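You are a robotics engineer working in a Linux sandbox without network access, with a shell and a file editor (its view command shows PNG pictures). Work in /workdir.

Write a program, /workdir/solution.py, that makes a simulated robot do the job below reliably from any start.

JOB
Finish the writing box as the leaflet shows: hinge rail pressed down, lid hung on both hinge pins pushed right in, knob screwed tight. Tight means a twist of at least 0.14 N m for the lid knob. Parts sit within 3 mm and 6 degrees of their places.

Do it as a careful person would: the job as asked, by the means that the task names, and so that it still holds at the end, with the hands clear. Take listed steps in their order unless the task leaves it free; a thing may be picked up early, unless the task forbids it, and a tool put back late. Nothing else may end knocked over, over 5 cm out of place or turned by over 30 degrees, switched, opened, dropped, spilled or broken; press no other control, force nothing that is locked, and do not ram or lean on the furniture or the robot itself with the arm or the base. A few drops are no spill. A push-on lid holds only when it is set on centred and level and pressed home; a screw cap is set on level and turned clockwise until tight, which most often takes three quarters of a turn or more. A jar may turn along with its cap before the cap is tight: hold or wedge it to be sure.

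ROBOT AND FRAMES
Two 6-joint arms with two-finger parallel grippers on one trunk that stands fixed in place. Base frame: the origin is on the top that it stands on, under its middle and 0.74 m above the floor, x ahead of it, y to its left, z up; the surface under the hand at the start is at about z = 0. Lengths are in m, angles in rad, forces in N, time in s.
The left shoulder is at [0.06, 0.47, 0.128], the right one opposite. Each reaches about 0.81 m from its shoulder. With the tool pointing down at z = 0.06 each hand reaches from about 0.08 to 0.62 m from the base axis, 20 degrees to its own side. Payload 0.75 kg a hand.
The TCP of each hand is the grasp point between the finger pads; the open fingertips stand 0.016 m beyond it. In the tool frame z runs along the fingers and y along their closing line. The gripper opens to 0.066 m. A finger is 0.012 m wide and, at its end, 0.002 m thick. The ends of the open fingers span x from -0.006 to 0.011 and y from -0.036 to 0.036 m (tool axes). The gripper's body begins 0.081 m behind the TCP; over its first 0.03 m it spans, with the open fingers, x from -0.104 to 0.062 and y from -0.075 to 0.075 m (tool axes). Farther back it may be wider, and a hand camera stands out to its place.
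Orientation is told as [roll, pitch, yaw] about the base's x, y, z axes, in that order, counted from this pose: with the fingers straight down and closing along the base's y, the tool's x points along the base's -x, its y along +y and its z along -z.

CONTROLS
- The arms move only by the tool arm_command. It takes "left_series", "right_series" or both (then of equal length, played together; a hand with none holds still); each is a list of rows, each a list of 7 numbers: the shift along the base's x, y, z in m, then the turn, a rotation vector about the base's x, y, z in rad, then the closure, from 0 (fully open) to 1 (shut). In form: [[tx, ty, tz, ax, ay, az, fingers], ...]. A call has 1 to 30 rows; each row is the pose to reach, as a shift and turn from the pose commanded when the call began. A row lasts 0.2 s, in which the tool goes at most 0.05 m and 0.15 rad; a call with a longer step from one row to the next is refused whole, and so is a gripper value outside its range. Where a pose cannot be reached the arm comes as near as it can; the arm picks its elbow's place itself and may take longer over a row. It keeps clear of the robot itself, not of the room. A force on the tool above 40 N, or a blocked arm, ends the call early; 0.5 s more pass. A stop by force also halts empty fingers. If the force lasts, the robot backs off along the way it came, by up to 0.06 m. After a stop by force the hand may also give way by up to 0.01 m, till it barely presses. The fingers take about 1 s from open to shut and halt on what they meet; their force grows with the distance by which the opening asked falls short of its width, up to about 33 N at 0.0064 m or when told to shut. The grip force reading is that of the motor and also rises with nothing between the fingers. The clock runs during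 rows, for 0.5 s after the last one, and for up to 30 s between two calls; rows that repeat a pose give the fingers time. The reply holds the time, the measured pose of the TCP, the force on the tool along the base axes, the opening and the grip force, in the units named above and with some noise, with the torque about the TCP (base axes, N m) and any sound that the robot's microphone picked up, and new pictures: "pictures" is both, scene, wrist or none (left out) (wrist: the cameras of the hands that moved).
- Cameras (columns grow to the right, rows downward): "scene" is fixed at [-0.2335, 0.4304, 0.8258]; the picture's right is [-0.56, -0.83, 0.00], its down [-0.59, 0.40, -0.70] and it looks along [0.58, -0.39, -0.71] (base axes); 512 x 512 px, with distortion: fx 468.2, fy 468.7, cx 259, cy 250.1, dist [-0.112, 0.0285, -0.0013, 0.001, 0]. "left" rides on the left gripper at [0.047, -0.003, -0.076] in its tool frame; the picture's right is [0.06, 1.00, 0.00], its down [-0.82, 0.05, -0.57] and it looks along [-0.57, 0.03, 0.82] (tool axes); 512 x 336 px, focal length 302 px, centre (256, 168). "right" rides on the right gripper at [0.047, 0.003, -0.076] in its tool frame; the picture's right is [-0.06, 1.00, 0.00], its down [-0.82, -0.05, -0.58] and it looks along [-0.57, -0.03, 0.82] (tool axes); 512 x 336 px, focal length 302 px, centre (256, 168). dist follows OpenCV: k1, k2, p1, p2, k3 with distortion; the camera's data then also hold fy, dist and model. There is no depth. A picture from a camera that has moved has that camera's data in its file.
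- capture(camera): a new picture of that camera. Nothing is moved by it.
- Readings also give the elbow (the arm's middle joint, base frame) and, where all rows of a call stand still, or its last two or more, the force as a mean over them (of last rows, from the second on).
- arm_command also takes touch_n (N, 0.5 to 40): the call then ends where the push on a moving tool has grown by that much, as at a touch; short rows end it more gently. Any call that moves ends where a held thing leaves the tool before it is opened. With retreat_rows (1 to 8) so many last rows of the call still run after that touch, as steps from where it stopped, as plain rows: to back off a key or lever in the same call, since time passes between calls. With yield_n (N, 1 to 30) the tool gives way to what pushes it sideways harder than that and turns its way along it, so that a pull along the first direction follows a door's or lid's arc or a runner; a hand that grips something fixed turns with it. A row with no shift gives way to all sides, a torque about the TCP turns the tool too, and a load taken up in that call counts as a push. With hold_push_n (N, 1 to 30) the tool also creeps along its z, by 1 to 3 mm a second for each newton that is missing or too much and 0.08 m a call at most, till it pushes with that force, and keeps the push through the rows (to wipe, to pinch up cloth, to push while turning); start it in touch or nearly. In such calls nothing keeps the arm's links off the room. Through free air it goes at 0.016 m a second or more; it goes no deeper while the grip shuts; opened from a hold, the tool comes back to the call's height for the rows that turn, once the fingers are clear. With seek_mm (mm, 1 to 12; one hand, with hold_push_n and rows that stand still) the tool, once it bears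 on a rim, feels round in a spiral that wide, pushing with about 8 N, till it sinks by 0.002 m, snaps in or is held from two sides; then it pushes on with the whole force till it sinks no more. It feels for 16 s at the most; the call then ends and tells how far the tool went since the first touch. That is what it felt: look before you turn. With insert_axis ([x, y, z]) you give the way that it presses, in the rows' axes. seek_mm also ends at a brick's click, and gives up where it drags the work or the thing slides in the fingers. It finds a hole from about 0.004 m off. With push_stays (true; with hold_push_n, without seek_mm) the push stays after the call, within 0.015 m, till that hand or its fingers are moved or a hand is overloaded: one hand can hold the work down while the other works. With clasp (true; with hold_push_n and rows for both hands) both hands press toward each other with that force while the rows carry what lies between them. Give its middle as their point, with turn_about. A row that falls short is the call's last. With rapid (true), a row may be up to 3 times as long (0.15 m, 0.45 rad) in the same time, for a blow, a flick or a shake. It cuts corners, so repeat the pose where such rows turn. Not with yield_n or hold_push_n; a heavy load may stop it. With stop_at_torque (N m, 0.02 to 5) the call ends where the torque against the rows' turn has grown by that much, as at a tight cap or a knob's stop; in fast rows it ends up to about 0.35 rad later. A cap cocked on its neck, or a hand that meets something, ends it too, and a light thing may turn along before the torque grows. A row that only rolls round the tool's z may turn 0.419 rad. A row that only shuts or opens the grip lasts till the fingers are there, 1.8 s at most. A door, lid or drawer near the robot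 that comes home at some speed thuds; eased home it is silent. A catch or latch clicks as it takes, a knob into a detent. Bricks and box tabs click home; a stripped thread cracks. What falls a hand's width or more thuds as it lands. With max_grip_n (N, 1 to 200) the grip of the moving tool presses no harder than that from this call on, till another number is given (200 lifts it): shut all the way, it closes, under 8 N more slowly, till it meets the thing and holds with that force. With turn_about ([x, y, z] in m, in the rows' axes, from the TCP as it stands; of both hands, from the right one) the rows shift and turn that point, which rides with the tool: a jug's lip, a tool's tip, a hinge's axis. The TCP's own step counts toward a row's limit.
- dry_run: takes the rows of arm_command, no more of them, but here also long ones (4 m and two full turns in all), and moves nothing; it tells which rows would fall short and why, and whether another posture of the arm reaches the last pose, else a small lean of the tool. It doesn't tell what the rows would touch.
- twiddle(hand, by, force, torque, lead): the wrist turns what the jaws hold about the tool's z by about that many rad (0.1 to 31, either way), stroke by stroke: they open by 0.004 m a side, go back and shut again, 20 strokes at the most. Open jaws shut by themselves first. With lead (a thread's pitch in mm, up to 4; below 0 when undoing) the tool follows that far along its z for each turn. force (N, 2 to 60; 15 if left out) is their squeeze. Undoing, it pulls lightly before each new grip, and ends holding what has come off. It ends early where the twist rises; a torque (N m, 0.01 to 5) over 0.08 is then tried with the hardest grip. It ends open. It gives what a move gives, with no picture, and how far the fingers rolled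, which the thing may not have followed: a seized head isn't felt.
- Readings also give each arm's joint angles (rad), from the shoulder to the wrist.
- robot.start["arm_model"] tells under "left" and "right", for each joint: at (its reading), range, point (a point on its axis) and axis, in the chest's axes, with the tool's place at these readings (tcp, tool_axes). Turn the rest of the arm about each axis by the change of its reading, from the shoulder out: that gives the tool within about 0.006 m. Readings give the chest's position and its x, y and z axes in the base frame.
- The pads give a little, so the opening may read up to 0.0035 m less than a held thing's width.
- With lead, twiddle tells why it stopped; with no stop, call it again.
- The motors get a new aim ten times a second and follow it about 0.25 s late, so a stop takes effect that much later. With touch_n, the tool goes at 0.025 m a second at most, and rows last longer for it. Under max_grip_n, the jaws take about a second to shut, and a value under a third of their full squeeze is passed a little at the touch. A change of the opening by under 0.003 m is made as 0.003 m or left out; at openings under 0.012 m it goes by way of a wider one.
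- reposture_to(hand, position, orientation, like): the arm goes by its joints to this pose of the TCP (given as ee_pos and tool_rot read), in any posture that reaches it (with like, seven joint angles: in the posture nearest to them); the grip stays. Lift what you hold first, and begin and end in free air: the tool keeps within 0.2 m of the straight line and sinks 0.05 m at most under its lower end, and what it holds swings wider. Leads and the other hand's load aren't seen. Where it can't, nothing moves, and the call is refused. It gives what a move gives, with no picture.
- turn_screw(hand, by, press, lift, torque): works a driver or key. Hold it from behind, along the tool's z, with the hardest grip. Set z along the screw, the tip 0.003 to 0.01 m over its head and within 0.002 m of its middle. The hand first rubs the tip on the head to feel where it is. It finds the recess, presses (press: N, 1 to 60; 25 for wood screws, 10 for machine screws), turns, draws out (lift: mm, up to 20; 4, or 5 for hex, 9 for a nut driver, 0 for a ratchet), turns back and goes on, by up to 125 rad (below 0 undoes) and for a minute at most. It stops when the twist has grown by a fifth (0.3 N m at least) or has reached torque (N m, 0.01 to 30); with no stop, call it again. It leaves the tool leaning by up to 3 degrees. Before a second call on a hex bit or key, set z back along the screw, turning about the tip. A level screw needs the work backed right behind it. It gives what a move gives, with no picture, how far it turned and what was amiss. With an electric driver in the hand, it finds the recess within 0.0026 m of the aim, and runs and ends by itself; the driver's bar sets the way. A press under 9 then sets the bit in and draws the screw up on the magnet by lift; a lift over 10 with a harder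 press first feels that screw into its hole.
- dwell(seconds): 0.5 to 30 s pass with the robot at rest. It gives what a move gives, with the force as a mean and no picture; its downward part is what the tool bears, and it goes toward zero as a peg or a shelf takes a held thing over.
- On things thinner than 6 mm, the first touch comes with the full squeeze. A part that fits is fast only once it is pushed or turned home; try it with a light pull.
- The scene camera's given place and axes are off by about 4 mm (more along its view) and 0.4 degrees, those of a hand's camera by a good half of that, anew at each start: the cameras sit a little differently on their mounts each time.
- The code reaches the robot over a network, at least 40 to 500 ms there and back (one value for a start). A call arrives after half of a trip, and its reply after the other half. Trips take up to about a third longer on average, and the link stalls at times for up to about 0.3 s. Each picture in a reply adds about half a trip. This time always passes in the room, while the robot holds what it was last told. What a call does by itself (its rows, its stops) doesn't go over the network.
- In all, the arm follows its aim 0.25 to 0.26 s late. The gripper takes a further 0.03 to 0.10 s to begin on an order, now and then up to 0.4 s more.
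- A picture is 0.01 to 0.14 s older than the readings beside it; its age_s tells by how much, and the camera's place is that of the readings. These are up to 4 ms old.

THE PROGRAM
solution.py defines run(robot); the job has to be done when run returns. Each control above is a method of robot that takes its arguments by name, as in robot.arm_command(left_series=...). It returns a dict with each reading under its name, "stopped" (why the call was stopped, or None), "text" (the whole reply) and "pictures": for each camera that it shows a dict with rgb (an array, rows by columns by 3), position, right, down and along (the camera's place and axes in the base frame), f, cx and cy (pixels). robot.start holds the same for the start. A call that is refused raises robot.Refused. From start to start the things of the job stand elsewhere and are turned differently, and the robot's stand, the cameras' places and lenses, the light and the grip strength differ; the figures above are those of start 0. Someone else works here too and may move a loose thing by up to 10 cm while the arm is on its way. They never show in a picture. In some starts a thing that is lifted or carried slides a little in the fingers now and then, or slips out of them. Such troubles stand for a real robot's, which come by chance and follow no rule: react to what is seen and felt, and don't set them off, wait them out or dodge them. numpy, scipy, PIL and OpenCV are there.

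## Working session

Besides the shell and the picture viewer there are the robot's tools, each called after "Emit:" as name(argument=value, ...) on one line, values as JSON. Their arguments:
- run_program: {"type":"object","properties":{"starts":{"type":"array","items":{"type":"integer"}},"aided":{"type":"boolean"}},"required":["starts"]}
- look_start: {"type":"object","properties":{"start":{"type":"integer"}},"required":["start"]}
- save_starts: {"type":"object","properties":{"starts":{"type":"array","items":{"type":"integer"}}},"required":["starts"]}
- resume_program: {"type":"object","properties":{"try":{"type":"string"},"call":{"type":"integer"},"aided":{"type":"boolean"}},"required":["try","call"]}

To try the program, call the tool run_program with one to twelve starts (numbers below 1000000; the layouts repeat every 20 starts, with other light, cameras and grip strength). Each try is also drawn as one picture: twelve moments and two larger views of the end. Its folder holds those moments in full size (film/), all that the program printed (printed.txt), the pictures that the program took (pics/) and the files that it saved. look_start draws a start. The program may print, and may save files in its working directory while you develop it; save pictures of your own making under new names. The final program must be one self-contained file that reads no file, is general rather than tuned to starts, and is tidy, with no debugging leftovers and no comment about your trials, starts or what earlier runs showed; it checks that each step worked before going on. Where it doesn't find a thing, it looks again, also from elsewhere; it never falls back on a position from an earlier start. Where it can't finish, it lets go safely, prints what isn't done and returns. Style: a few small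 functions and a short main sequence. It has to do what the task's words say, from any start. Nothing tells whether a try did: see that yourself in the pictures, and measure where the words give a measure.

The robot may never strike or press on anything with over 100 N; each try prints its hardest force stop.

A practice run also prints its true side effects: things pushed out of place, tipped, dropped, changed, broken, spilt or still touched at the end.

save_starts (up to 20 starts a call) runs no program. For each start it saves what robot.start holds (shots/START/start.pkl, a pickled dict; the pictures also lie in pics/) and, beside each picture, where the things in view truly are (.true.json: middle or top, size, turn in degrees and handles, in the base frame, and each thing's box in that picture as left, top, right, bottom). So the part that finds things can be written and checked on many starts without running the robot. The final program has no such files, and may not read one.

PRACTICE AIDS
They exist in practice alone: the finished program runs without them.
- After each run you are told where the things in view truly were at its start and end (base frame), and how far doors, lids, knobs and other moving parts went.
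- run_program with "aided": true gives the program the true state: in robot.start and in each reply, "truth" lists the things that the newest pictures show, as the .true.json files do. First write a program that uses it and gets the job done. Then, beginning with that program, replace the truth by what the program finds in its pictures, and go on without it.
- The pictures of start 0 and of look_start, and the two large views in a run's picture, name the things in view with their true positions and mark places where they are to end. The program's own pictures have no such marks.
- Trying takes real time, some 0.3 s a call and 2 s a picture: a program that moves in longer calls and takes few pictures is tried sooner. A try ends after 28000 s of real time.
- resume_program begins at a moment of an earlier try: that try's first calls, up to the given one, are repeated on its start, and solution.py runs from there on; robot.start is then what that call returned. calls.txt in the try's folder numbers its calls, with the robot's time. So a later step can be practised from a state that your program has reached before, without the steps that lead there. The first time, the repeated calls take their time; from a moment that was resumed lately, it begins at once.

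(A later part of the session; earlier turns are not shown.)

```bash
cd /workdir; cat src/50_cell.py src/60_search.py
```

```text
# ---------------------------------------------------------------- the workplace

HOLDERS = {"partition": shift(-65, 290, 18), "hinge rail": shift(66.2, -250, 27.2), "left pin": shift(30.4, 216.4, 33.3),
           "right pin": shift(90.2, 171.6, 33.3) @ spin("z", 180), "pen rest": shift(90, 302.3, 23)}


def share(tally, which):
    """How many edge points of a body, or in a view, were found, and what share of them that is."""
    found, sought = sum((count for key, count in tally.items() if which in key), np.zeros(2))
    return found, found / max(sought, 1)


class Cell:
    """The robot and all that is known of the things round it. A part without a parent frame has yet to be found."""

    def __init__(self, robot):
        self.robot, self.rng = robot, np.random.default_rng(0)
        self.left, self.right = self.arms = [Arm(self, "left", 1), Arm(self, "right", -1)]
        self.scene = Frame("scene", None, camera_pose(robot.start["pictures"]["scene"]), cov=spread((3, 3, 6), 0.3))
        self.board = Frame("board", None, np.eye(4), bench_shape())
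        self.box = Frame("box", self.board, np.eye(4), box_shape())
        self.leaflet = Frame("leaflet", self.board, np.eye(4), leaflet_shape())
        self.parts = self.partition, self.rail, self.lid, *self.pins, self.knob, self.rest = make_parts()
        for part in self.parts:
            if part.name in HOLDERS:
                part.parent, part.pose = self.board, HOLDERS[part.name]
                part.cov = spread((1, 1, 0.5), (1, 1, 1))

    def call(self, control, **arguments):
        try:
            self.reply = getattr(self.robot, control)(**arguments)
        except self.robot.Refused as refusal:
            raise Trouble(f"a move was refused: {refusal}")
        for arm in self.arms:
            arm.read(self.reply)
        return self.reply

    def view(self, camera):
        return View(camera, self.robot.capture(camera=camera.name)["pictures"][camera.name])

    def things(self):
        return [self.board, self.box] + [part for part in self.parts if part.parent]

    def bodies(self):
        return self.things() + [frame for arm in self.arms for frame in (arm.hand, *arm.fingers)]

    def arm(self, sign):
        return self.left if sign > 0 else self.right

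    def nearest(self, point):
        return min(self.arms, key=lambda arm: np.linalg.norm(arm.pivots[0] - point))

    def holder(self, part):
        return next((arm for arm in self.arms if part.parent is arm.hand), None)

    def look(self, arms, parts=(), rounds=3):
        """Fits some hands, the box, which has play between its stops, and some parts to new pictures from those hands."""
        self.views = [self.view(arm.camera) for arm in arms]
        priors = [(arm.hand.pose, arm.hand.cov) for arm in arms]
        for arm, view in zip(arms, self.views):
            if arm.hand.cov[0, 0] > 4:
                self.locate(arm.hand, view, [thing for thing in self.things() if thing not in parts])
        self.box.cov = spread((0.6, 0.6, 0.02), (0.01, 0.01, 0.3))
        tally = fit(self.views, self.bodies(), [arm.hand for arm in arms] + [self.box, *parts], self.things(), rounds)
        self.located = True
        for arm, view, (placed, cov) in zip(arms, self.views, priors):
            if share(tally, view)[1] > 0.45:
                arm.rebias()
            else:
                arm.hand.pose, arm.hand.cov, self.located = placed, cov + spread(2, 0.5), False
        return tally

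    def locate(self, frame, view, things):
        """Fits a hand or camera to the things that its view shows, searching ever more widely."""
        placed, cov = frame.pose, frame.cov
        for wider in (1, 4, 9):
            frame.cov = wider * cov
            found, portion = share(fit([view], self.bodies(), [frame], things, seed=wider), view)
            if portion > 0.55 and found > 30 * wider ** 0.5:
                frame.cov = frame.cov + spread(0.7, 0.2)
                return
            frame.pose, frame.cov = placed, cov


def pieces(arm, placed, opening):
    """The body and the fingers of a hand, were it in some pose."""
    return [Frame("hand", None, placed, arm.hand.shape)] + [
        Frame("finger", None, placed @ shift(y=k * opening / 2), finger.shape) for finger, k in zip(arm.fingers, SIDES)]


def room(cell, arm, placed, opening=WIDE, without=None):
    """How far a hand in some pose stays from all things but one; far below zero if it cannot get there."""
    if arm.solve(placed) is None:
        return -99
    return min(piece.gap(thing) for piece in pieces(arm, placed, opening) for thing in cell.things() + [cell.leaflet] if thing is not without)


def stand_by(cell, *arms, clear_of=()):
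    """Takes hands to where each overlooks its half of the board, out of the way of the other hand and of some poses."""
    for arm in arms:
        y = max((inv(cell.board.pose) @ placed)[1, 3] * arm.sign for placed in (arm.other.hand.pose, *clear_of))
        placed = cell.board.pose @ hand_at((-100, (220 + max(y - 20, 0) * 1.2) * arm.sign, 230), -25 * arm.sign, -10)
        if np.linalg.norm(between(arm.hand.pose, placed)) > 25:
            arm.travel(placed, within=15)


def outline(x, y, gap):
    """Points round a rectangle with these half sides, and the outward direction at each."""
    rows = [(along, y * k, 0, 0, k, 0) for along in np.arange(gap - x, x, gap) for k in SIDES]
    rows += [(x * k, along, 0, k, 0, 0) for along in np.arange(gap - y, y, gap) for k in SIDES]
    return np.split(np.array(rows, float), 2, axis=1)


def find_board(cell, view):
    """Places the board where it stands out warm from the table and the box bright from the board; tells if that fits."""
    centres = np.array([(x, y, 0) for x in range(180, 480, 6) for y in range(-180, 180, 6)])
    (edge, outward), (rim, beyond) = outline(160, 360, 25), outline(54, 89, 10)
    pairs = [(edge - 12 * outward + (0, 0, 8), edge + 12 * outward + (0, 0, 8), (1, 0, -1)),
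             (rim + (-45, 0, BOX_TOP), rim + 30 * beyond + (-45, 0, 40), (0.5, 0.5, 0))]
    best = []
    for yaw in range(-24, 25, 3):
        scores = 0
        for *points, weights in pairs:
            inner, outer = (np.log(view.sample(view.pixels(centres[:, None] + apply(spin("z", yaw), p))).clip(0) + 10) for p in points)
            scores = scores + np.clip((inner - outer) @ weights, -0.2, 0.6).sum(1)
        best.append((scores.max(), yaw, *centres[scores.argmax(), :2]))
    _, yaw, x, y = max(best)
    cell.board.pose, cell.board.cov = shift(x, y) @ spin("z", yaw), spread((10, 10, 0.01), (0.001, 0.001, 2))
    tally = fit([view], cell.bodies(), [cell.board], [cell.board, cell.box], rounds=4)
    return share(tally, cell.board)[1] + share(tally, cell.box)[1] > 1.0


def calibrate_camera(arm):
    """Finds how the camera sits on the hand, from the outlines of the fingers at two openings."""
    views, fingers = [], []
    for opening in (WIDE, 40):
        arm.grip(opening)
        views.append(arm.cell.view(arm.camera))
        fingers.append([Frame("finger", arm.hand, finger.pose, finger.shape) for finger in arm.fingers])
    arm.grip(WIDE)
    for view, pair in zip(views, fingers):
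        fit([view], arm.cell.things() + pair, [arm.camera], pair, rounds=4)


def survey(cell):
    """Finds the board, and how each camera sits on its hand and each hand stands to the board."""
    if not find_board(cell, View(cell.scene, cell.robot.start["pictures"]["scene"])):
        for arm in cell.arms:
            arm.travel(hand_at((330, 520 * arm.sign, 280)), within=15)
        if not find_board(cell, cell.view(cell.scene)):
            raise Trouble("the board is nowhere to be seen")
    stand_by(cell, *cell.arms)
    for arm in cell.arms:
        for _ in range(3):
            arm.forget()
            arm.hand.pose, arm.hand.cov = arm.reading, spread(10, 3.5)
            if share(cell.look([arm], rounds=4), cell.views[0])[1] > 0.62:
                break
            arm.go(shift(30, -20 * arm.sign, 10) @ arm.reading, within=10)
        else:
            raise Trouble(f"the {arm.side} hand's camera does not make out the board")
        calibrate_camera(arm)
        arm.forget()
        arm.hand.cov = spread(3, 1)
        cell.look([arm])


# ---------------------------------------------------------------- finding a part that may be anywhere

class Relief:
    """The height of all that is known to stand on the table."""

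    def __init__(self, cell):
        self.corner = cell.board.pose[:2, 3] - (300, 500)
        grid = np.stack(np.meshgrid(np.arange(0, 501, 3), np.arange(0, 1001, 3), indexing="ij"), -1) + self.corner
        eye = np.array([0, 0, 1e5])
        rays = unit(np.c_[grid.reshape(-1, 2), np.zeros(grid[..., 0].size)] - eye)
        heights = eye[2] + cast([thing for thing in cell.things() if cell.board in thing.chain()], eye, rays)[0] * rays[:, 2]
        self.heights = cv2.erode(heights.reshape(grid.shape[:2]).clip(0).astype(np.float32), np.ones((3, 3)))

    def under(self, points):
        cells = np.clip(np.round((points[..., :2] - self.corner) / 3).astype(int), 0, np.array(self.heights.shape) - 1)
        return self.heights[cells[..., 0], cells[..., 1]]


class Clues:
    """What a view shows that the known things do not explain: patches of a part's colour, and edges in eight directions."""

    def __init__(self, cell, view, part):
        self.view = view
        grid = np.stack(np.meshgrid(*(np.arange(1, size, 3) for size in view.size)), -1)
        rays = view.rays(grid.reshape(-1, 2))
        distance, material, _ = cast(cell.things() + view.hands, view.eye(), rays)
        x, y, _ = apply(inv(cell.board.pose), view.eye() + rays * np.minimum(distance, 1e4)[:, None]).T
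        open_ground = (x > -300) & (x < 175) & (np.abs(y) < 500) & (material < MATERIALS.index("finger"))
        self.distance, material = (cv2.resize(a.reshape(grid.shape[:2]).astype(np.float32), tuple(view.size), interpolation=cv2.INTER_NEAREST)
                                   for a in (np.where(open_ground, distance, 0), np.where(open_ground, material, UNKNOWN)))
        self.colour = self.stray_colour(material.astype(int), view.palette(cell.things()), part.shape.solids[0].material)
        self.edges = self.stray_edges(Edges(view, cell.things(), cell.things(), gap=2))

    def stray_colour(self, material, palette, wanted):
        """From 1, where a pixel has the wanted colour and should have another, to -1, where it has that other."""
        colour = features(self.view.rgb)
        misfit = np.linalg.norm(colour - palette[MATERIALS.index("finger")], axis=2)
        for k in np.unique(material[material != UNKNOWN]):
            if (material == k).sum() > 3000:
                palette[k] = np.median(colour[material == k], axis=0)
            near = cv2.dilate((material == k).astype(np.uint8), np.ones((5, 5))) > 0
            misfit[near] = np.minimum(misfit, np.linalg.norm(colour - palette[k], axis=2))[near]
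        return np.clip((misfit - np.linalg.norm(colour - palette[wanted], axis=2)) / 0.3, -1, 1) * (material != UNKNOWN)

    def stray_edges(self, known):
        """For each direction of the normal, how much of an edge there is at each pixel, apart from the known edges."""
        logs = np.log(self.view.rgb.clip(0) + 14)
        down, across = np.gradient(logs, axis=(0, 1))
        maps = []
        for normal in np.c_[np.cos(np.arange(8) * np.pi / 8), np.sin(np.arange(8) * np.pi / 8)]:
            stroke = cv2.line(np.zeros((11, 11), np.float32), *(tuple(np.round(5 + 5 * k * normal[::-1] * (1, -1)).astype(int)) for k in SIDES), 1)
            slope, sideways = (np.linalg.norm(cv2.filter2D(across * a + down * b, -1, stroke / stroke.sum()), axis=2)
                               for a, b in (normal, normal[::-1] * (1, -1)))
            explained = np.zeros(slope.shape, np.uint8)
            explained[tuple(known.pixels[np.abs(known.normal @ normal) > 0.85].round().astype(int).T[::-1])] = 1
            clutter = cv2.blur(slope, (13, 13)) + sideways + 0.02
            maps.append(slope ** 4 / (slope ** 4 + clutter ** 4) * (cv2.dilate(explained, np.ones((7, 7))) == 0))
        return np.array(maps, np.float32)

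    def sharpen(self, reach):
        """Sets by how many pixels an edge may be missed."""
        self.near = np.array([cv2.blur(cv2.dilate(plane, np.ones((reach, reach))), (reach, reach)) for plane in self.edges])

    def project(self, poses, points):
        """Pixels of some points for many poses, as columns and rows, and whether they show."""
        relative = (inv(self.view.frame.world()) @ poses).astype(np.float32)
        local = points.astype(np.float32) @ relative[:, :3, :3].transpose(0, 2, 1) + relative[:, None, :3, 3]
        pixels = self.view.distort(local[..., :2] / np.maximum(local[..., 2:], 1)) * self.view.focal + self.view.centre
        cells = tuple(np.clip(pixels[..., k] + 0.5, 0, self.view.size[k] - 1).astype(int) for k in (1, 0))
        return pixels, cells, self.view.inside(pixels) & (np.linalg.norm(local, axis=2) < self.distance[cells] + 5)

    def score(self, poses, shape, index, inner):
        """How well some edge points and inner points of a shape agree with the clues, for many poses."""
        points = shape.points[index]
        pixels, cells, shows = self.project(poses, points)
        along = self.project(poses, points + shape.steps[index])[0] - pixels
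        direction = np.round(np.arctan2(along[..., 0], -along[..., 1]) * 8 / np.pi).astype(int) % 8
        eyes = ((self.view.eye() - poses[:, None, :3, 3]) @ poses[:, :3, :3])[:, 0]
        first, second = (eyes @ normal.T > (normal * points).sum(1) for normal in (shape.first[index], shape.second[index]))
        drawn = (first != second) + 0.5 * (first & second & shape.sharp[index])
        edges = ((self.near[(direction, *cells)] - 0.3) * drawn * shows).sum(1) / (drawn.sum(1) + 1)
        _, cells, shows = self.project(poses, inner)
        return edges + 0.4 * (self.colour[cells] * shows).mean(1)


def turns(vectors):
    poses = np.tile(np.eye(4), (len(vectors), 1, 1))
    poses[:, :3, :3] = Rotation.from_rotvec(vectors).as_matrix()
    return poses


def scatter(cell, clues, part, count, tilted):
    """Random poses in which a part might have come to lie, level or tilted, where the clues allow."""
    shape, relief, rng = part.shape, Relief(cell), cell.rng
    clue = max(clues, key=lambda clue: (clue.colour > 0.3).sum())
    odds = (cv2.blur(clue.colour, (5, 5)).clip(0) ** 2 + 0.05 * (np.abs(clue.colour) < 0.2) + 1e-9) * (clue.distance > 0) + 1e-12
    rows, columns = np.unravel_index(rng.choice(odds.size, count, p=(odds / odds.sum()).ravel()), odds.shape)
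    rays = clue.view.rays(np.c_[columns, rows])
    places = clue.view.eye() + rays * (clue.distance[rows, columns] - rng.uniform(0, 30, count))[:, None]
    poses = (turns(rng.normal(0, (0.4, 0.4, 0), (count, 3)) * tilted) @ turns(rng.uniform(-np.pi, np.pi, (count, 1)) * (0, 0, 1))
             @ np.array([spin(*rest) for rest in part.rests])[rng.integers(len(part.rests), size=count)] @ shift(*-shape.middle))
    poses[:, :3, 3] += places + rng.normal(0, shape.size / 10, (count, 3))
    probes = shape.probes[np.r_[ConvexHull(shape.probes).vertices[:40], rng.choice(len(shape.probes), 40)]]
    for chunk in np.array_split(poses, count // 4000):
        points = probes @ chunk[:, :3, :3].transpose(0, 2, 1) + chunk[:, None, :3, 3]
        chunk[:, 2, 3] += (relief.under(points) - points[..., 2]).max(1)
    return poses


def sift(cell, clues, part, tilted):
    """Nudges and thins out many poses of a part by some clues; returns the best few that differ."""
    shape, rng = part.shape, cell.rng
    index = rng.choice(np.flatnonzero([shape.solids[k].material == shape.solids[0].material for k in shape.solid]), 120)
    inner = 0.85 * shape.points[index[:40]] + 0.15 * shape.points[index[40:80]]

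    def score(poses):
        return np.concatenate([np.mean([clue.score(chunk, shape, index, inner) for clue in clues], axis=0)
                               for chunk in np.array_split(poses, len(poses) // 2000 + 1)])

    poses, best = scatter(cell, clues, part, 32000, tilted), []
    for reach, keep, nudge in ((11, 250, 6), (11, 200, 5), (9, 140, 4), (7, 100, 3), (7, 70, 2), (5, 50, 1.5), (5, 40, 1), (3, 40, 0)):
        for clue in clues:
            clue.sharpen(reach)
        poses = poses[np.argsort(-score(poses))[:keep]]
        steps = rng.normal(0, nudge, (keep * 40, 6)) * (rng.random((keep * 40, 6)) < 0.5) * (1, 1, tilted, tilted, tilted, 1)
        steps[::40] = 0
        tries = np.repeat(poses @ shift(*shape.middle), 40, axis=0)
        tries[:, :3, :3] = turns(steps[:, 3:] * 1.5 / shape.size)[:, :3, :3] @ tries[:, :3, :3]
        tries[:, :3, 3] += steps[:, :3] - tries[:, :3, :3] @ shape.middle
        poses = tries[40 * np.arange(keep) + score(tries).reshape(keep, 40).argmax(1)]
    while len(poses) and len(best) < 4:
        best.append(poses[0])
        poses = poses[np.abs((poses - poses[0])[:, :3] @ np.c_[shape.corners, np.ones(len(shape.corners))].T).max((1, 2)) > 8]
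    return best


def recognise(cell, views, part):
    """Fits a lost part to some views from its likeliest poses and from its seat; keeps the best and tells how good it is."""
    clues, results = [Clues(cell, view, part) for view in views], []
    guesses = sift(cell, clues, part, True) + sift(cell, clues, part, False)
    guesses += [guesses[0] @ flip for flip in flips(part.shape.middle)]
    guesses += [cell.box.world() @ shift(*step) @ part.seat for step in [(0, 0, 0), *part.way[2:-2:2]]]
    part.parent = cell.board
    for guess in guesses:
        part.pose, part.cov = inv(cell.board.pose) @ guess, spread(2, 3)
        found, portion = share(fit(views, cell.things(), [part], [part]), part)
        gap = 0 if engaged(cell, part) else min(part.gap(thing) for thing in cell.things() if thing is not part)
        quality = portion * found / (found + 8) - 0.03 * max(gap - 1.5, 0) - 0.07 * max(-gap - 1.5, 0)
        results.append((quality + 0.08 * np.log(found + 1), quality, part.pose, part.cov))
    _, quality, part.pose, part.cov = max(results, key=lambda result: result[0])
    return quality


def keep(cell, view):
    """Makes a view independent of where the hands go next."""
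    view.frame = Frame(view.frame.name, None, view.frame.world())
    view.hands = [Frame(body.name, None, body.world(), body.shape) for body in cell.bodies() if body not in cell.things()]
    return view


def views_from(cell, arm, places, count):
    """Pictures from the first few of some poses that a hand can take."""
    views = []
    for placed in places:
        if len(views) < count and room(cell, arm, placed) > 20:
            stand_by(cell, arm.other, clear_of=[placed])
            arm.travel(placed, within=10)
            cell.look([arm])
            views.append(keep(cell, cell.views[0]))
    stand_by(cell, arm)
    return views


def close_views(cell, part):
    """Two pictures, from different sides, of where a lost part is thought to be."""
    middle = np.minimum(part.centre(), (np.inf, np.inf, BOX_TOP))
    arm = cell.nearest(middle)
    out = middle - arm.pivots[0]
    heading = np.arctan2(out[1], out[0]) / DEG + cell.rng.uniform(-10, 10)
    distance = 150 + 0.6 * part.shape.size
    return views_from(cell, arm, [eye_at(middle, heading + turn * arm.sign, dip, distance + back) @ shift(x=0.15 * distance)
                                  for back in (0, 40) for turn, dip in ((0, 55), (-50, 55), (50, 55), (0, 70), (0, 40), (-90, 70))], 2)


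def overviews(cell, part):
    """Pictures of the table from more and more places, beginning where a part was last known to be."""
    if part.pose is not None:
        yield close_views(cell, part)
    arms = [cell.arm(part.side), cell.arm(-part.side)]
    for arm in arms:
        cell.look([arm])
        yield [keep(cell, cell.views[0])]
    cell.locate(cell.scene, view := cell.view(cell.scene), cell.things())
    yield [keep(cell, view)]
    for x, y, yaw, dip in ((-20, 60, -70, 70), (60, 200, -90, 65), (-130, 80, -100, 75), (-20, 330, 0, 80), (60, 20, -60, 60)):
        for arm in arms:
            yield views_from(cell, arm, [cell.board.pose @ eye_at((x, y * arm.sign, BOARD_TOP), yaw * arm.sign, dip, 300)], 1)


def check_neighbours(cell, views, part):
    """Looks whether the loose parts beside a part are still where they were, and finds those that are not."""
    for other in cell.parts:
        if other is not part and other.parent is cell.board and other.gap(part) < 30:
            other.cov = spread(1, 1)
            tally = fit(views, cell.things(), [other], [other])
            if tally and share(tally, other)[1] < 0.45:
                other.lose()
                search(cell, other)


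def search(cell, part):
    """Finds a lost part, first roughly and then from near by."""
    stand_by(cell, *cell.arms)
    for views in overviews(cell, part):
        if views and recognise(cell, views, part) > 0.35:
            part.lose()
            if (views := close_views(cell, part)) and recognise(cell, views, part) > 0.55:
                return check_neighbours(cell, views, part)
        part.lose()
    raise Trouble(f"the {part.name} is nowhere to be seen")
```

```bash
cd /workdir; cat src/65_grasps.py src/70_skills.py
```

```text
# ---------------------------------------------------------------- choosing grasps

SLACK = 17  # by how much more than a part's width the fingers open


@dataclass
class Grasp:
    arm: Arm
    pose: np.ndarray  # of the hand in the part's frame
    width: float
    slack: float = SLACK

    def turned(self, twin):
        return Grasp(self.arm, twin @ self.pose, self.width, self.slack)


def clearance(cell, part, placed, grasp):
    """How much room a hand has to come down on a part in some pose and to grip it."""
    hand = placed @ grasp.pose
    return min(room(cell, grasp.arm, shift(z=z) @ hand, grasp.width + slack, part)
               for z, slack in ((0, 0), (0, grasp.slack), (15, grasp.slack), (40, grasp.slack), (max(150 - hand[2, 3], 55), grasp.slack)))


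def direct_grasp(cell, part, grasps):
    """The best of some grasps that can be taken where a part lies, or None; turns the part's frame to suit it."""
    options = []
    for twin in part.twins:
        placed = part.world() @ twin
        for rank, grasp in enumerate(grasps):
            if (joints := grasp.arm.solve(placed @ grasp.pose)) is not None:
                askew = np.hypot(*placed[:2, 2]) + max(abs((placed @ grasp.pose)[2, 1]) - 0.2, 0) * 3
                options.append((0.25 * rank + 0.3 * abs(joints[3]) + 0.15 * abs(joints[5]) + 3 * askew, twin, grasp))
    best = (-2.0, np.eye(4), None)
    for _, twin, grasp in sorted(options, key=lambda option: option[0])[:60]:
        if best[0] < 3 and (clear := clearance(cell, part, part.world() @ twin, grasp)) > best[0] + 1:
            best = (clear, twin, grasp)
    part.pose = part.pose @ best[1]
    return best[2]


def any_grasps(arm, part):
    """Grasps from all round at a part's pinches, whichever way the part looks the same."""
    lines = {"x": spin("z", 90), "y": np.eye(4), "z": spin("x", 90)}
    grasps = [Grasp(arm, shift(*point) @ lines[axis] @ turn @ flip @ shift(-3.1, 0, -depth), width, 8 if width > 40 else 12)
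              for point, axis, width in part.pinches for turn in all_round("y", 15) for flip in all_round("z", 180) for depth in (9, 13)]
    grasps = [grasp for grasp in grasps if min(piece.gap(part) for piece in pieces(arm, part.world() @ grasp.pose, grasp.width)) > -1.5]
    return [grasp.turned(twin) for grasp in grasps for twin in part.twins]


def steep(cell, part, grasps):
    """Those of some grasps that come from above where a part lies, the ones that close level first."""
    up = part.world()[2, :3]
    return sorted((grasp for grasp in grasps if up @ grasp.pose[:3, 2] < -0.65),
                  key=lambda grasp: abs(up @ grasp.pose[:3, 1]) + cell.rng.uniform(0, 0.3))


def meeting(cell, part, first, second):
    """A pose in the air in which the two hands can hold a part at once, or None."""
    left, right = (grasp.pose[:3, 2] for grasp in sorted((first, second), key=lambda grasp: -grasp.arm.sign))
    if not -0.55 < left @ right < 0.55:
        return None
    for slacks in ((0, 0), (0, second.slack), (first.slack, 0)):
        ones, others = (pieces(grasp.arm, grasp.pose, grasp.width + slack) for grasp, slack in zip((first, second), slacks))
        if any(one.gap(other) < (min(0.09 * part.shape.size, 4) if one.name == other.name == "finger" else 12) for one in ones for other in others):
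            return None
    level, y, z = np.eye(4), unit(right - left), -unit(left + right)
    level[:3, :3] = np.cross(y, z), y, z
    for tilt in (0, 20, -20, 40):
        placed = shift(290, 0, 190) @ spin("y", -tilt) @ level @ shift(*-part.shape.middle)
        if all(room(cell, grasp.arm, placed @ grasp.pose @ shift(z=-back), without=part) > 15 for grasp in (first, second) for back in (0, 70)):
            return placed


def relay(cell, part, grasps):
    """Grasps of the two hands in turn that bring a part from how it lies into one of some grasps, or None."""
    def some(items, count):
        return [items[k] for k in cell.rng.permutation(len(items))[:count]]

    choices, liftable = {arm: any_grasps(arm, part) for arm in cell.arms}, {}
    for arm in cell.arms:
        rated = [(min(clearance(cell, part, part.world(), grasp), 2), grasp) for grasp in steep(cell, part, choices[arm])[:250]]
        liftable[arm] = [grasp for clear, grasp in sorted(rated, key=lambda pair: -pair[0]) if clear > -1]
    chains = [([grasp.turned(twin)], twin) for grasp in grasps for twin in part.twins]
    for _ in range(3 * any(liftable.values())):
        arm = chains[0][0][0].arm.other
        for grasp in liftable[arm][:60]:
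            for chain, twin in some(chains, 40):
                if meeting(cell, part, grasp, chain[0]) is not None:
                    part.pose = part.pose @ twin
                    return [link.turned(inv(twin)) for link in [grasp] + chain]
        chains = [([grasp] + chain, twin) for grasp in some(choices[arm], 500) for chain, twin in some(chains, 4)
                  if meeting(cell, part, grasp, chain[0]) is not None]
        if not chains:
            break


# ---------------------------------------------------------------- taking, carrying and putting

def rate(cell, part, tally):
    """How strongly the latest views show a part where it was fitted: the evidence, up to 2, and on how many edge points it rests."""
    found, portion = share(tally, part)
    return (portion + tint(cell.views, cell.bodies(), part), found / portion) if found > 5 else (0, 5)


def sight(cell, arms, part, doubt):
    """Fits a part to new pictures, from where it was and, if need be, from poses round that; it is lost if they do not show it."""
    guess, part.cov, held = part.pose, doubt, cell.holder(part)
    evidence, points = rate(cell, part, cell.look(arms, [part]))
    results = [((evidence - 0.92) * points, evidence, part.pose, part.cov)] * cell.located
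    tries = []
    if evidence < 1.45 or not cell.located:
        tries += [guess @ pose(*np.split(wider * np.linalg.cholesky(doubt) @ cell.rng.normal(size=6), 2)) for wider in (0, 1, 1, 2, 2, 3, 3, 4, 4)]
    if held and (evidence < 1.45 or points < 150):
        tries += [shift(3, 0, 9) @ spin("y", swivel) @ shift(-3, 0, -9) @ guess for swivel in (4, -4, 9, -9, 16, -16, 28, -28)]
    for part.pose in tries:
        part.cov = doubt
        evidence, points = rate(cell, part, fit(cell.views, cell.bodies(), [part], [part]))
        results.append(((evidence - 1) * points, evidence, part.pose, part.cov))
    _, evidence, part.pose, part.cov = max(results, key=lambda result: result[0])
    if evidence < 1.05:
        part.pose, part.cov = guess, doubt
        if not held:
            part.lose()
        raise Trouble(f"the {part.name} is not where it was")


def misplacement(cell, part, goal):
    """How far a part's marks are from where they are at a goal, along the box's axes."""
    return apply(inv(cell.box.world()) @ part.world(), part.marks) - apply(goal, part.marks)


def inward(part):
    """The direction in which a part goes home."""
    return unit(np.subtract(part.way[-1], part.way[-2]))


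def engaged(cell, part):
    """Whether a part is on its way in."""
    way = np.linspace(part.way[0], (0, 0, 0), 30)
    return np.linalg.norm(misplacement(cell, part, part.seat) - way[:, None], axis=2).max(1).min() < 5


def to_go(cell, part):
    """How far a part still has to go in; without end if it has not begun to."""
    return -(misplacement(cell, part, part.seat) @ inward(part)).min() if engaged(cell, part) else np.inf


def holds(grasp):
    return abs(grasp.arm.opening - (grasp.width - 1)) < 2


def take(cell, part, grasp):
    """Grips a part, from above where it lies or straight out of the other hand, looking at it twice on the way."""
    arm = grasp.arm

    def before(distance):
        placed = part.world() @ grasp.pose
        return placed @ shift(z=-distance) if cell.holder(part) else shift(z=distance) @ placed

    arm.travel(before(55))
    sight(cell, [arm], part, 2 * part.cov + spread((3, 3, 0.5), (0.3, 0.3, 2), part.world()))
    arm.grip(grasp.width + grasp.slack)
    arm.go(before(22))
    sight(cell, [arm], part, part.cov + spread((1.5, 1.5, 0.3), (0.2, 0.2, 1), part.world()))
    arm.go(before(0), within=1.2, pace=12)
    arm.grip(0)
    if not holds(grasp):
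        if not cell.holder(part):
            part.lose()
        raise Trouble(f"the fingers missed the {part.name}")
    part.attach(arm.hand)


def hand_over(cell, part, first, second):
    """Passes a part from one hand to the other in the air."""
    giver = first.arm
    stand_by(cell, second.arm)
    target = meeting(cell, part, first, second) @ first.pose
    giver.glide(shift(z=20) @ giver.hand.pose, pace=10)
    giver.travel(target, level=target[2, 3], within=5)
    sight(cell, [giver], part, spread(2.5, 2.5))
    part.cov = spread(2, 1.5)
    take(cell, part, second)
    giver.grip(first.width + first.slack)
    giver.go(giver.hand.pose @ shift(z=-60), pace=12, within=8)
    giver.grip(WIDE)


def freeing_step(cell, arm, part, pivot):
    """A shift and turn about a point, along what a part lies on, after which a hand can take it in the most ways."""
    placed, relief = shift(*-pivot) @ part.world(), Relief(cell)
    grasps = steep(cell, part, any_grasps(arm, part))[:14]

    def bump(step):
        points = np.vstack([apply(moved(shift(*pivot), k * step) @ placed, part.shape.probes) for k in (0.3, 0.65, 1)])
        return max((relief.under(points) - points[:, 2]).max(), 2)

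    steps = sorted(cell.rng.uniform(-1, 1, (1500, 6)) * (50, 50, 0, 0, 0, 0.7), key=bump)[:40]
    return max(steps, key=lambda step: sum(clearance(cell, part, moved(shift(*pivot), step) @ placed, grasp) > -1 for grasp in grasps))


def drag(cell, part):
    """Slides a part that no hand can take to where it lies freer, with the fingertips pressed on it."""
    above = apply(part.world(), part.shape.solids[0].centre) + (0, 0, 100)
    top = above - (0, 0, cast([part], above, np.array([[0, 0, -1.0]]))[0][0])
    arm, opening = cell.nearest(top), min(0.4 * part.shape.size, 40)
    along = part.world()[:3, np.ptp(part.shape.corners, axis=0).argmax()]
    part.lose()
    step = freeing_step(cell, arm, part, top)
    start = max((tips_at(top, np.arctan2(along[1], along[0]) / DEG + 90 * k, lean) for lean in (0, 15, -15, 30, -30) for k in SIDES),
                key=lambda start: min(room(cell, arm, start, opening), room(cell, arm, moved(start, step), opening), 2))
    if room(cell, arm, start, opening) > -1:
        stand_by(cell, arm.other, clear_of=[start])
        arm.travel(shift(z=30) @ start)
        cell.look([arm])
        arm.grip(opening)
        arm.go(shift(z=3) @ start, within=1.5, pace=12)
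        arm.glide(shift(z=-7) @ start, shift(z=-7) @ moved(start, step), pace=4, free=False)
        recover(cell)


def fetch(cell, arm, part, goal, poses):
    """Gets a part into a hand, in one of some poses that suits a goal; the other hand helps if it lies awkwardly."""
    if not cell.holder(part):
        if part.parent is None:
            search(cell, part)
        grasps = [Grasp(arm, placed, part.width) for placed in poses]
        grasps = [grasp for grasp in grasps if clearance(cell, part, cell.box.world() @ goal, grasp) > -1.5] or grasps[:1]
        part.plan = [grasp] if (grasp := direct_grasp(cell, part, grasps)) else relay(cell, part, grasps)
        if not part.plan:
            drag(cell, part)
            raise Trouble(f"the {part.name} lies so that it cannot be taken")
        stand_by(cell, part.plan[0].arm.other, clear_of=[part.world() @ part.plan[0].pose])
        take(cell, part, part.plan[0])
        part.origin = part.centre()
    while len(part.plan) > 1:
        if cell.holder(part) is part.plan[0].arm:
            hand_over(cell, part, *part.plan[:2])
        part.plan.pop(0)


def carry(cell, arm, part, goal):
    """Lifts a held part over all that stands on the board and brings it above a goal."""
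    target = cell.box.world() @ goal @ inv(part.pose)
    top = max(apply(thing.world(), thing.shape.corners)[:, 2].max() for thing in cell.things() if thing is not part)
    hangs = max(placed[2, 3] - apply(placed @ part.pose, part.shape.corners)[:, 2].min() for placed in (arm.hand.pose, target))
    level = max(top + 24 + max(hangs, 18), target[2, 3])
    arm.glide(shift(z=min(30, max(level - arm.hand.pose[2, 3], 1))) @ arm.hand.pose, pace=10)
    arm.travel(shift(z=level - target[2, 3]) @ target, level)


def watch(cell, arm, post, work):
    """Brings a hand to a post in the box's frame, or as far behind it as the other hand needs for its work there."""
    others = arm.other.hand, Frame("hand", cell.box, work, arm.hand.shape)
    for back in range(0, 121, 15):
        placed = cell.box.world() @ post @ shift(0.57 * back, 0, -0.82 * back)
        if min(Frame("hand", None, placed, arm.hand.shape).gap(other) for other in others) > 20:
            break
    if np.linalg.norm(between(arm.hand.pose, placed)) > 15:
        arm.travel(placed, within=8)


def align(cell, arm, part, goal, tolerance, direction):
    """Brings a held part to a goal in the box's frame, exactly across a direction, as both hands' cameras see it."""
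    for _ in range(4):
        arm.go(cell.box.world() @ goal @ inv(part.pose), within=tolerance, pace=15, points=apply(part.pose, part.marks))
        sight(cell, cell.arms, part, spread(1.2, 1.2))
        error = misplacement(cell, part, goal)
        if np.linalg.norm(np.cross(error, direction), axis=1).max() < 1.3 * tolerance and np.abs(error @ direction).max() < 2:
            break


def offer(cell, arm, part, goal, entry, poses, post):
    """Fetches a part and holds it above the entry to a goal, with the other hand watching."""
    fetch(cell, arm, part, goal, poses)
    if not engaged(cell, part):
        stand_by(cell, arm.other)
        carry(cell, arm, part, entry)
    watch(cell, arm.other, post, goal @ inv(part.pose))
    sight(cell, cell.arms, part, spread(2.5, 2.5))


def feed(cell, arm, part, depth):
    """Leads a held part along its way in short steps until it lags.

    Where it catches early it is rubbed round to find the way in, unless it is a pin, which would swivel in the fingers.
    """
    direction = inward(part)
    angles = np.linspace(0, 6 * np.pi, 25)
    spiral = np.linspace(1, 3, 25)[:, None] * np.c_[np.cos(angles), np.sin(angles)] @ np.eye(3)[np.abs(direction) < 0.5]

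    def lags(goal, offsets=()):
        arm.glide(*(cell.box.world() @ shift(*offset) @ goal @ inv(part.pose) for offset in (*offsets, (0, 0, 0))), pace=3, free=False)
        return -(misplacement(cell, part, goal) @ direction).mean() > 4.5 + 2 * abs(direction[2])

    for goal in (shift(*step) @ part.seat for step in part.way[1:]):
        if lags(goal) and (part in cell.pins or to_go(cell, part) < depth or lags(goal, spiral)):
            break
    sight(cell, cell.arms, part, spread(1.5, 1.2))


def insert(cell, part, depth):
    """Fetches a part and leads it in until it is within some depth of its seat, aiming anew when it catches."""
    arm, entry = cell.arm(part.side), shift(*part.way[0]) @ part.seat
    offer(cell, arm, part, part.seat, entry, part.grasps, part.post)
    if to_go(cell, part) < depth:
        return arm
    for _ in range(5):
        align(cell, arm, part, entry, part.tolerance, inward(part))
        feed(cell, arm, part, depth)
        if to_go(cell, part) < depth:
            return arm
        arm.relax()
        arm.glide(cell.box.world() @ entry @ inv(part.pose), pace=8, free=False)
    raise Trouble(f"the {part.name} does not go in")


def release(cell, arm, part, away=(0, 0, 45)):
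    """Lets a part go and draws back from it."""
    arm.relax()
    arm.grip(min(arm.opening + SLACK + 1, WIDE))
    part.attach(cell.box)
    arm.go(shift(*away) @ arm.hand.pose, pace=15, within=5)
    arm.grip(WIDE)


def confirm(cell, part, limits):
    """Looks whether a part sits within some limits, along the box's axes, of its seat."""
    sight(cell, cell.arms, part, spread(1.5, 1.5))
    error = misplacement(cell, part, part.seat)
    if (np.maximum(error, error * (-1, -1, -0.4)) > limits).any():
        raise Trouble(f"the {part.name} does not sit right")


def recover(cell):
    """Stops all leaning, notices what has slipped out of a hand, and draws back the hands that hold nothing."""
    for arm in cell.arms:
        arm.relax()
        held = next((part for part in cell.parts if part.parent is arm.hand), None)
        if held:
            arm.grip(0)
            if any(holds(grasp) for grasp in held.plan if grasp.arm is arm):
                continue
            held.lose()
        if arm.closure > 0:
            arm.grip(min(arm.opening + 10, WIDE))
            height = arm.hand.pose[2, 3]
            arm.go(shift(z=135 - height) @ arm.hand.pose if height < 130 else arm.hand.pose @ shift(z=-40), pace=15, within=10)
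            arm.grip(WIDE)
```

```bash
cd /workdir; cat src/80_steps.py src/90_main.py; cat dev/debug.py dev/drop.py; cat dev/brief.sh
```

```text
# ---------------------------------------------------------------- the steps of the leaflet

def press(arm, force):
    """Presses down on what a hand holds; tells whether it snapped home."""
    if arm.push((0, 0, -force)):
        raise Trouble("pressing was stopped")
    return "snap" in arm.cell.reply["text"]


def fit_partition(cell, part):
    arm = insert(cell, part, 25)
    press(arm, 15)
    confirm(cell, part, (3.5, 3.5, 4))
    release(cell, arm, part)
    confirm(cell, part, (2.5, 2, 1.5))


def fit_rail(cell, part):
    arm = insert(cell, part, 5.5)
    if not any(press(arm, force) for force in (12, 20, 27, 33, 38)):
        confirm(cell, part, (2, 2, 0.8))
    release(cell, arm, part)
    confirm(cell, part, (1.5, 1.5, 1))
    part.pose = part.seat


def fit_lid(cell, part):
    arm = insert(cell, part, 4)
    for beyond in (4, 5.5, 7):
        if to_go(cell, part) > 0.6:
            arm.glide(cell.box.world() @ shift(beyond, 0, -0.5) @ part.seat @ inv(part.pose), pace=3, free=False)
            sight(cell, cell.arms, part, spread(1, 1))
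    release(cell, arm, part)
    confirm(cell, part, (1.4, 1.8, 1.2))


def pass_pin(cell, pin):
    """The hand that reaches a pin lays it in the groove between lid and rail, for the other to take."""
    arm = cell.arm(-pin.side)
    goal = HINGE @ spin("z", 90 - 90 * pin.side) @ shift(0, 12, PLATE + 4.9) @ spin("x", 3.3)
    grasps = [spin("x", -3.3) @ tips_at((0, 9, -4.4), 90, lean) for lean in (12, 0, -12, 22)]
    offer(cell, arm, pin, goal, goal, grasps, eye_at((-22, 0, 80), 55 * arm.sign, 25, 290))
    align(cell, arm, pin, shift(z=4) @ goal, 0.8, (0, 0, -1))
    arm.glide(cell.box.world() @ shift(z=-1.5) @ goal @ inv(pin.pose), pace=3, free=False)
    release(cell, arm, pin)
    sight(cell, cell.arms, pin, spread(2, 3))


def drive_pin(cell, pin, lag):
    """Pushes a pin home by its head with the shut fingers, until they lag so far behind."""
    arm = cell.arm(pin.side)
    nose = np.array([-5.5, 0, 5.3])
    out = to_go(cell, pin)

    def pusher(gap):
        return cell.box.world() @ pin.seat @ hand_at((0, 14.6 + gap, 0), -90, 22) @ shift(*-nose)

    arm.travel(shift(z=25) @ pusher(out + 15), level=110)
    sight(cell, [arm], pin, spread((0.3, 2, 0.3), 0.5))
    arm.grip(0)
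    arm.go(pusher(out + 6), within=0.8, pace=12, points=[nose])
    for gap in np.linspace(out, -lag, int((out + lag) / 2.5) + 2):
        arm.glide(pusher(gap), pace=3, free=False)
        behind = (apply(arm.hand.pose, nose) - apply(pusher(gap), nose))[1] * pin.side
        if behind > lag:
            break
    pin.pose = inv(pin.parent.world()) @ cell.box.world() @ pin.seat @ shift(y=np.clip(gap + behind, 0, out))
    arm.go(pusher(out + 15), shift(z=25) @ pusher(out + 15), pace=12, within=5)
    arm.grip(WIDE)


def seat_pin(cell, pin):
    """Pushes a pin that is part of the way in until it is seen to be right in."""
    for lag in (4, 5, 6, 7, None):
        sight(cell, cell.arms, pin, spread((0.3, 3, 0.3), 0.5))
        if to_go(cell, pin) < 1:
            return
        if lag and engaged(cell, pin):
            drive_pin(cell, pin, lag)
    raise Trouble(f"the {pin.name} does not go right in")


def fit_pin(cell, pin):
    arm = cell.arm(pin.side)
    if pin.parent is None:
        search(cell, pin)
    if cell.holder(pin) or to_go(cell, pin) > 38:
        grasp = pin.plan[-1] if cell.holder(pin) else direct_grasp(cell, pin, [Grasp(arm, placed, pin.width) for placed in pin.grasps])
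        if grasp is None or grasp.arm is not arm:
            pass_pin(cell, pin)
        release(cell, insert(cell, pin, 36), pin, (0, 20 * pin.side, 30))
    else:
        stand_by(cell, arm.other)
        arm.travel(cell.box.world() @ pin.seat @ hand_at((0, 35 + to_go(cell, pin), 35), -90, 22))
        watch(cell, arm.other, pin.post, pin.seat @ pin.grasps[0])
    seat_pin(cell, pin)


def screw(cell, knob):
    """Turns the knob down its stud until the twist stops it, with the hand that has the shorter way."""
    arm = cell.nearest(knob.centre())
    stand_by(cell, arm.other)

    def over(height):
        return hand_at(apply(knob.world(), (0, 0, 22)) + (0, 0, height), -70 * arm.sign)

    for _ in range(6):
        arm.travel(over(22), level=110)
        sight(cell, [arm], knob, spread((0.7, 0.7, 2), 0.5))
        arm.grip(knob.width + SLACK)
        arm.go(over(0), within=0.8, pace=8)
        tight = arm.twiddle(by=31, force=15, torque=0.22, lead=0.7)
        arm.grip(knob.width + SLACK)
        if tight:
            break
    else:
        raise Trouble("the knob does not come tight")
    arm.go(shift(z=25) @ arm.hand.pose, pace=15, within=5)
    arm.travel(over(25))
    arm.grip(WIDE)
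    watch(cell, arm.other, eye_at((-71, 0, 85), 70 * arm.sign, 20, 270), inv(cell.box.world()) @ over(0))


def fit_knob(cell, knob):
    if knob.parent is None:
        search(cell, knob)
    if cell.holder(knob) or to_go(cell, knob) > 7:
        release(cell, insert(cell, knob, 6.5), knob, (0, 0, 22))
    screw(cell, knob)
    confirm(cell, knob, (2.5, 2.5, 1.2))


def fit_rest(cell, part):
    arm = insert(cell, part, 5.3)
    press(arm, 15)
    confirm(cell, part, (2, 2, 2))
    release(cell, arm, part)
    confirm(cell, part, (1.5, 1.5, 1.2))


# ---------------------------------------------------------------- the job

def persist(cell, step, part, tries=8):
    """Does a step, beginning it anew from how things then lie whenever it runs into trouble."""
    for _ in range(tries - 1):
        try:
            return step(cell, part)
        except (Trouble, np.linalg.LinAlgError):
            recover(cell)
    step(cell, part)


def clear_away(cell):
    """Sets down whatever is still held and takes both hands away."""
    recover(cell)
    for part in cell.parts:
        if arm := cell.holder(part):
            if not engaged(cell, part):
                back = part.origin - part.centre()
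                lowest = min(apply(body.world(), body.shape.corners)[:, 2].min() for body in (part, *arm.fingers))
                target = shift(*back[:2], max(back[2], BOARD_TOP - lowest) + 1) @ arm.hand.pose
                arm.travel(shift(z=40) @ target)
                arm.go(target, pace=10)
            release(cell, arm, part)
    stand_by(cell, *cell.arms)


def run(robot):
    cell = Cell(robot)
    steps = [(fit_partition, cell.partition), (fit_rail, cell.rail), (fit_lid, cell.lid), *((fit_pin, pin) for pin in cell.pins),
             (fit_knob, cell.knob), (fit_rest, cell.rest), *((fit_pin, pin) for pin in cell.pins)]
    try:
        survey(cell)
        search(cell, cell.lid)
        search(cell, cell.knob)
        while steps:
            persist(cell, *steps[0])
            steps.pop(0)
    except Trouble as trouble:
        print(f"Stopped because {trouble}. Not done:", ", ".join(dict.fromkeys(part.name for _, part in steps)))
    try:
        clear_away(cell)
    except Trouble as trouble:
        print(f"The hands could not be taken away because {trouble}.")


# ================================================================ development only
import pickle, time, os, sys, traceback
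np.set_printoptions(precision=2, suppress=True, linewidth=200)
LOG = open("log.txt", "w", buffering=1)
NLOOK, START, ORIGIN = [0], [None], [None]
def log(*a): print(*a, file=LOG)
def deg(e): return np.r_[e[:3], e[3:] / DEG]
def overlay(view, bodies, sc=2, wanted=None):
    im = cv2.resize((255 * (np.clip(view.rgb[..., ::-1], 0, 255) / 255) ** 0.8).astype(np.uint8), None, fx=sc, fy=sc, interpolation=cv2.INTER_CUBIC)
    e = Edges(view, bodies, wanted or bodies, gap=4.0)
    if len(e.pixels):
        e.measure(3)
        ok = np.minimum(2 * match(e.place, e.strength, np.zeros(len(e.place)), 1.0).max(1), 1) > 0.5
        for p, g in zip(e.pixels, ok):
            cv2.circle(im, tuple(int(v) for v in np.round(((p + .5) * sc - .5) * 16)), 14, (0, 255, 0) if g else (255, 0, 255), -1, cv2.LINE_AA, 4)
    return im
NAMES = {"partition": "box partition", "hinge rail": "hinge rail", "lid": "box lid", "left pin": "hinge pin", "right pin": "hinge pin", "knob": "lid knob", "pen rest": "pen rest"}
def truth_of(cell, p):
    T = [t for t in getattr(cell, "truth", None) or [] if t["name"] == NAMES.get(p.name)]
    if not T or ORIGIN[0] is None: return ""
    mid = apply(inv(cell.board.pose) @ p.world(), p.shape.middle)
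    t = min(T, key=lambda t: np.linalg.norm(np.array(t["centre"]) * 1000 - ORIGIN[0] - mid))
    return f"est-true {(mid - (np.array(t['centre']) * 1000 - ORIGIN[0])).round(1)} yaw {t['yaw']} tilt {t['tilt']}"
_look = Cell.look
def look(self, arms, parts=(), *a, **k):
    before = [arm.hand.pose for arm in arms]; pb = [p.pose for p in parts]
    t0 = time.time(); prior = snapshot(self)
    tally = _look(self, arms, parts, *a, **k)
    n = NLOOK[0] = NLOOK[0] + 1
    log(f"  look {n} call {self.calls} t {time.time() - t0:.1f} box", deg(six(self.box.pose))[[0, 1, 5]])
    for arm, b, v in zip(arms, before, self.views):
        log("     ", arm.side, "moved", deg(between(b, arm.hand.pose)), " ".join(f"{body.name}:{c[0]:.0f}/{c[1]:.0f}" for (view, body), c in tally.items() if view is v))
    for p, b in zip(parts, pb):
        log("     ", p.name, "moved", deg(six(inv(b) @ p.pose)), "at", deg(six(inv(self.box.world()) @ p.world())), truth_of(self, p))
    pickle.dump(dict(prior=prior, post=snapshot(self), arms=[a.side for a in arms], free=[1] + [frames_of(self).index(p) for p in parts], views=[v.saved for v in self.views]), open(f"L{n:03d}.pkl", "wb"))
    return tally
Cell.look = look
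_call = Cell.call
def call(self, control, **arguments):
    self.calls = getattr(self, "calls", 0) + 1
    reply = _call(self, control, **arguments)
    for l in reply["text"].split("\n"):
        if not l.startswith(("left_", "right_", "clock", "chest", "left joints", "right joints")) and l.strip() and "picture" not in l: log("   TEXT call", self.calls, l[:300])
    return reply
Cell.call = call
_init = View.__init__
def init(self, frame, picture):
    _init(self, frame, picture)
    self.saved = dict({k: v for k, v in picture.items() if k != "rgb"}, name=frame.name, jpg=cv2.imencode(".jpg", picture["rgb"][..., ::-1], [1, 98, cv2.IMWRITE_JPEG_SAMPLING_FACTOR, cv2.IMWRITE_JPEG_SAMPLING_FACTOR_444])[1])
View.__init__ = init
def snapshot(cell):
    fr = frames_of(cell)
    return dict(frames=[(f.pose, f.cov, fr.index(f.parent) if f.parent else None) for f in fr], openings=[a.opening for a in cell.arms])
def view(self, camera):
    self.calls = getattr(self, "calls", 0) + 1
    reply = self.robot.capture(camera=camera.name); self.truth = reply.get("truth")
    return View(camera, reply["pictures"][camera.name])
Cell.view = view
def checkpoint(cell, name):
    pickle.dump(pack(cell), open(f"cp_{name}.pkl", "wb")); log("checkpoint", name, "call", cell.calls)
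def frames_of(cell): return [cell.board, cell.box, cell.scene] + cell.parts + [f for a in cell.arms for f in (a.hand, a.camera)]
def pack(cell):
    return dict(snapshot(cell), calls=cell.calls, origin=ORIGIN[0], plans=[([(g.arm.sign, g.pose, g.width, g.slack) for g in p.plan or []], p.origin) for p in cell.parts],
                arms=[{k: v for k, v in vars(a).items() if isinstance(v, (np.ndarray, float, int))} for a in cell.arms], start=START[0], n=NLOOK[0])
def restore(robot, path):
    d = pickle.load(open(path, "rb")); now = robot.start
    class Proxy:
        start = d["start"]
        def __getattr__(s, k): return getattr(robot, k)
    START[0] = d["start"]; NLOOK[0] = d["n"]; ORIGIN[0] = d["origin"]
    cell = Cell(Proxy()); fr = frames_of(cell)
    for a, v in zip(cell.arms, d["arms"]): vars(a).update(v); a.read(now)
    for f, (p, c, parent) in zip(fr, d["frames"]): f.pose, f.cov, f.parent = p, c, None if parent is None else fr[parent]
    for p, (plan, origin) in zip(cell.parts, d.get("plans", [])): p.plan, p.origin = [Grasp(cell.arm(g[0]), *g[1:]) for g in plan], origin
    cell.calls = d["calls"]
    return cell
def wrap(name, after=None):
    f = globals()[name]
    def g(*a, **k):
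        log(name, *[x.name if isinstance(x, Frame) else x.side if isinstance(x, Arm) else x for x in a if isinstance(x, (Frame, Arm, int, float))])
        r = f(*a, **k)
        if after: log(" ", name, "->", *after(r, *a))
        return r
    globals()[name] = g
for _n in ("search", "carry", "watch", "release", "confirm", "drive_pin", "screw", "pass_pin", "clear_away", "hand_over", "drag", "close_views"): wrap(_n)
wrap("take", lambda r, cell, part, g: (g.arm.side, "opening", g.arm.opening, "F", g.arm.force, "off", deg(six(inv(part.pose) @ inv(g.pose)))))
wrap("align", lambda r, cell, arm, part, goal, *a: (misplacement(cell, part, goal).ravel(),))
wrap("feed", lambda r, cell, arm, part, d: (round(to_go(cell, part), 1), misplacement(cell, part, part.seat).ravel(), "F", arm.force))
wrap("press", lambda r, arm, f: (r, arm.force))
wrap("direct_grasp", lambda r, cell, part, grasps: ([i for i, g in enumerate(grasps) if g is r], len(grasps)))
wrap("relay", lambda r, cell, part, grasps: [(g.arm.side, g.width, g.pose[:3, 3].round(), g.pose[:3, 2].round(2)) for g in r or []])
wrap("freeing_step", lambda r, *a: (deg(r),))
_sight = sight
def sight(cell, arms, part, doubt):
    n = NFIT[0]
    try: _sight(cell, arms, part, doubt)
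    finally:
        if NFIT[0] - n > 10: log("      REFIT", part.name, "at", deg(six(inv(cell.box.world()) @ part.world())), truth_of(cell, part), LASTFITS[-12:])
NFIT, LASTFITS = [0], []
_fit = fit
def fit(views, bodies, free, wanted=None, *a, **k):
    t = _fit(views, bodies, free, wanted, *a, **k); NFIT[0] += 1; LASTFITS.append(round(float(share(t, free[-1])[1]), 2)); return t
_glide = Arm.glide
def glide(self, *w, **k):
    far = np.linalg.norm(between(self.hand.pose, w[-1])[:3])
    try: _glide(self, *w, **k)
    finally:
        e = between(w[-1], self.hand.pose)
        if len(w) > 20: log("      RUB err", deg(e), "F", self.force)
        if k.get("free", True) and (np.linalg.norm(self.force) > 7 or abs(e[2]) > 8): log("      GLIDE call", self.cell.calls, self.side, "far %.0f" % far, "err", deg(e), "F", self.force)
Arm.glide = glide
_recognise = recognise
def recognise(cell, views, part):
    t0 = time.time(); prior = snapshot(cell); q = _recognise(cell, views, part); n = NLOOK[0] = NLOOK[0] + 1
    log("  recognise", n, part.name, [v.frame.name for v in views], "t %.0f q %.2f" % (time.time() - t0, q), deg(six(part.pose)), truth_of(cell, part))
    pickle.dump(dict(prior=prior, post=snapshot(cell), arms=[], free=[frames_of(cell).index(part)],
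                     views=[dict(v.saved, world=v.frame.world(), hands=[h.pose for h in v.hands]) for v in views]), open(f"L{n:03d}.pkl", "wb"))
    return q
_recover = recover
def recover(cell):
    if sys.exc_info()[1]: log("TROUBLE call", cell.calls, sys.exc_info()[1]); print("trouble:", sys.exc_info()[1])
    _recover(cell)
    if sys.exc_info()[1]: checkpoint(cell, "call%d" % cell.calls)
recover.__name__ = "recover"
_persist = persist
def persist(cell, step, part, *a):
    checkpoint(cell, step.__name__ + "_" + part.name.replace(" ", "_")); log("=========", step.__name__, part.name, "clock", cell.reply["clock"] if hasattr(cell, "reply") else 0)
    _persist(cell, step, part, *a)
_survey = survey
def survey(cell):
    START[0] = cell.robot.start
    T = {t["name"]: t for t in cell.robot.start.get("truth") or []}
    if "box partition" in T: ORIGIN[0] = np.array(T["box partition"]["centre"]) * 1000 - [-65, 290, 39]
    _survey(cell); log("board", deg(six(cell.board.pose)), ORIGIN[0])
def resume(robot, path, names):
    cell = restore(robot, path); P = {p.name: p for p in cell.parts}
    try:
        for step, name in names: persist(cell, globals()[step], P[name])
    except Trouble as t: print("gave up:", t)
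    clear_away(cell)


# experiment: let a part go after it has been moved for some rows
ROWS = {}
_send = Arm.send
def send(self, aims, **options):
    held = next((p for p in self.cell.parts if p.parent is self.hand), None)
    if held and held.name in ROWS and self.closure > 0.99 and not any(g.arm is not self and g.arm.closure > 0.99 for g in held.plan) and len(aims) > 3:
        n = ROWS[held.name]
        if n < len(aims):
            del ROWS[held.name]
            _send(self, aims[:n + 1], **options)
            log("EXPERIMENT drop", held.name, "at", deg(six(inv(self.cell.box.world()) @ held.world())))
            self.grip(min(self.opening + 15, WIDE)); self.grip(0)
            return "dropped on purpose"
        ROWS[held.name] -= len(aims)
    return _send(self, aims, **options)
Arm.send = send
_run = run
def run(robot):
    rng = np.random.default_rng(int(abs(robot.start["left_ee_pos"][0]) * 1e4) + SEED)
    ROWS.update({name: int(rng.integers(3, 30)) for name, p in CHANCE.items() if rng.random() < p})
    log("DROPS", ROWS)
    _run(robot)
#!/bin/bash
# brief.sh run from-pattern lines
grep -v '^      \(left\|right\) moved' /workdir/runs/$1/log.txt | grep -v 'GLIDE' | sed -n "/$2/,\$p" | sed 's/moved \[[^]]*\]//; s/array//g; s/ t [0-9.]* box.*//; s/; the commanded pose.*//' | awk '/^  look/{printf "L%s c%s ", $2, $4; next} {print}' | cut -c1-${4:-170} | grep -v "^align\|^feed\|^watch\|^close\|^direct_grasp\|^checkpoint\|^relay" | head -$3
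```

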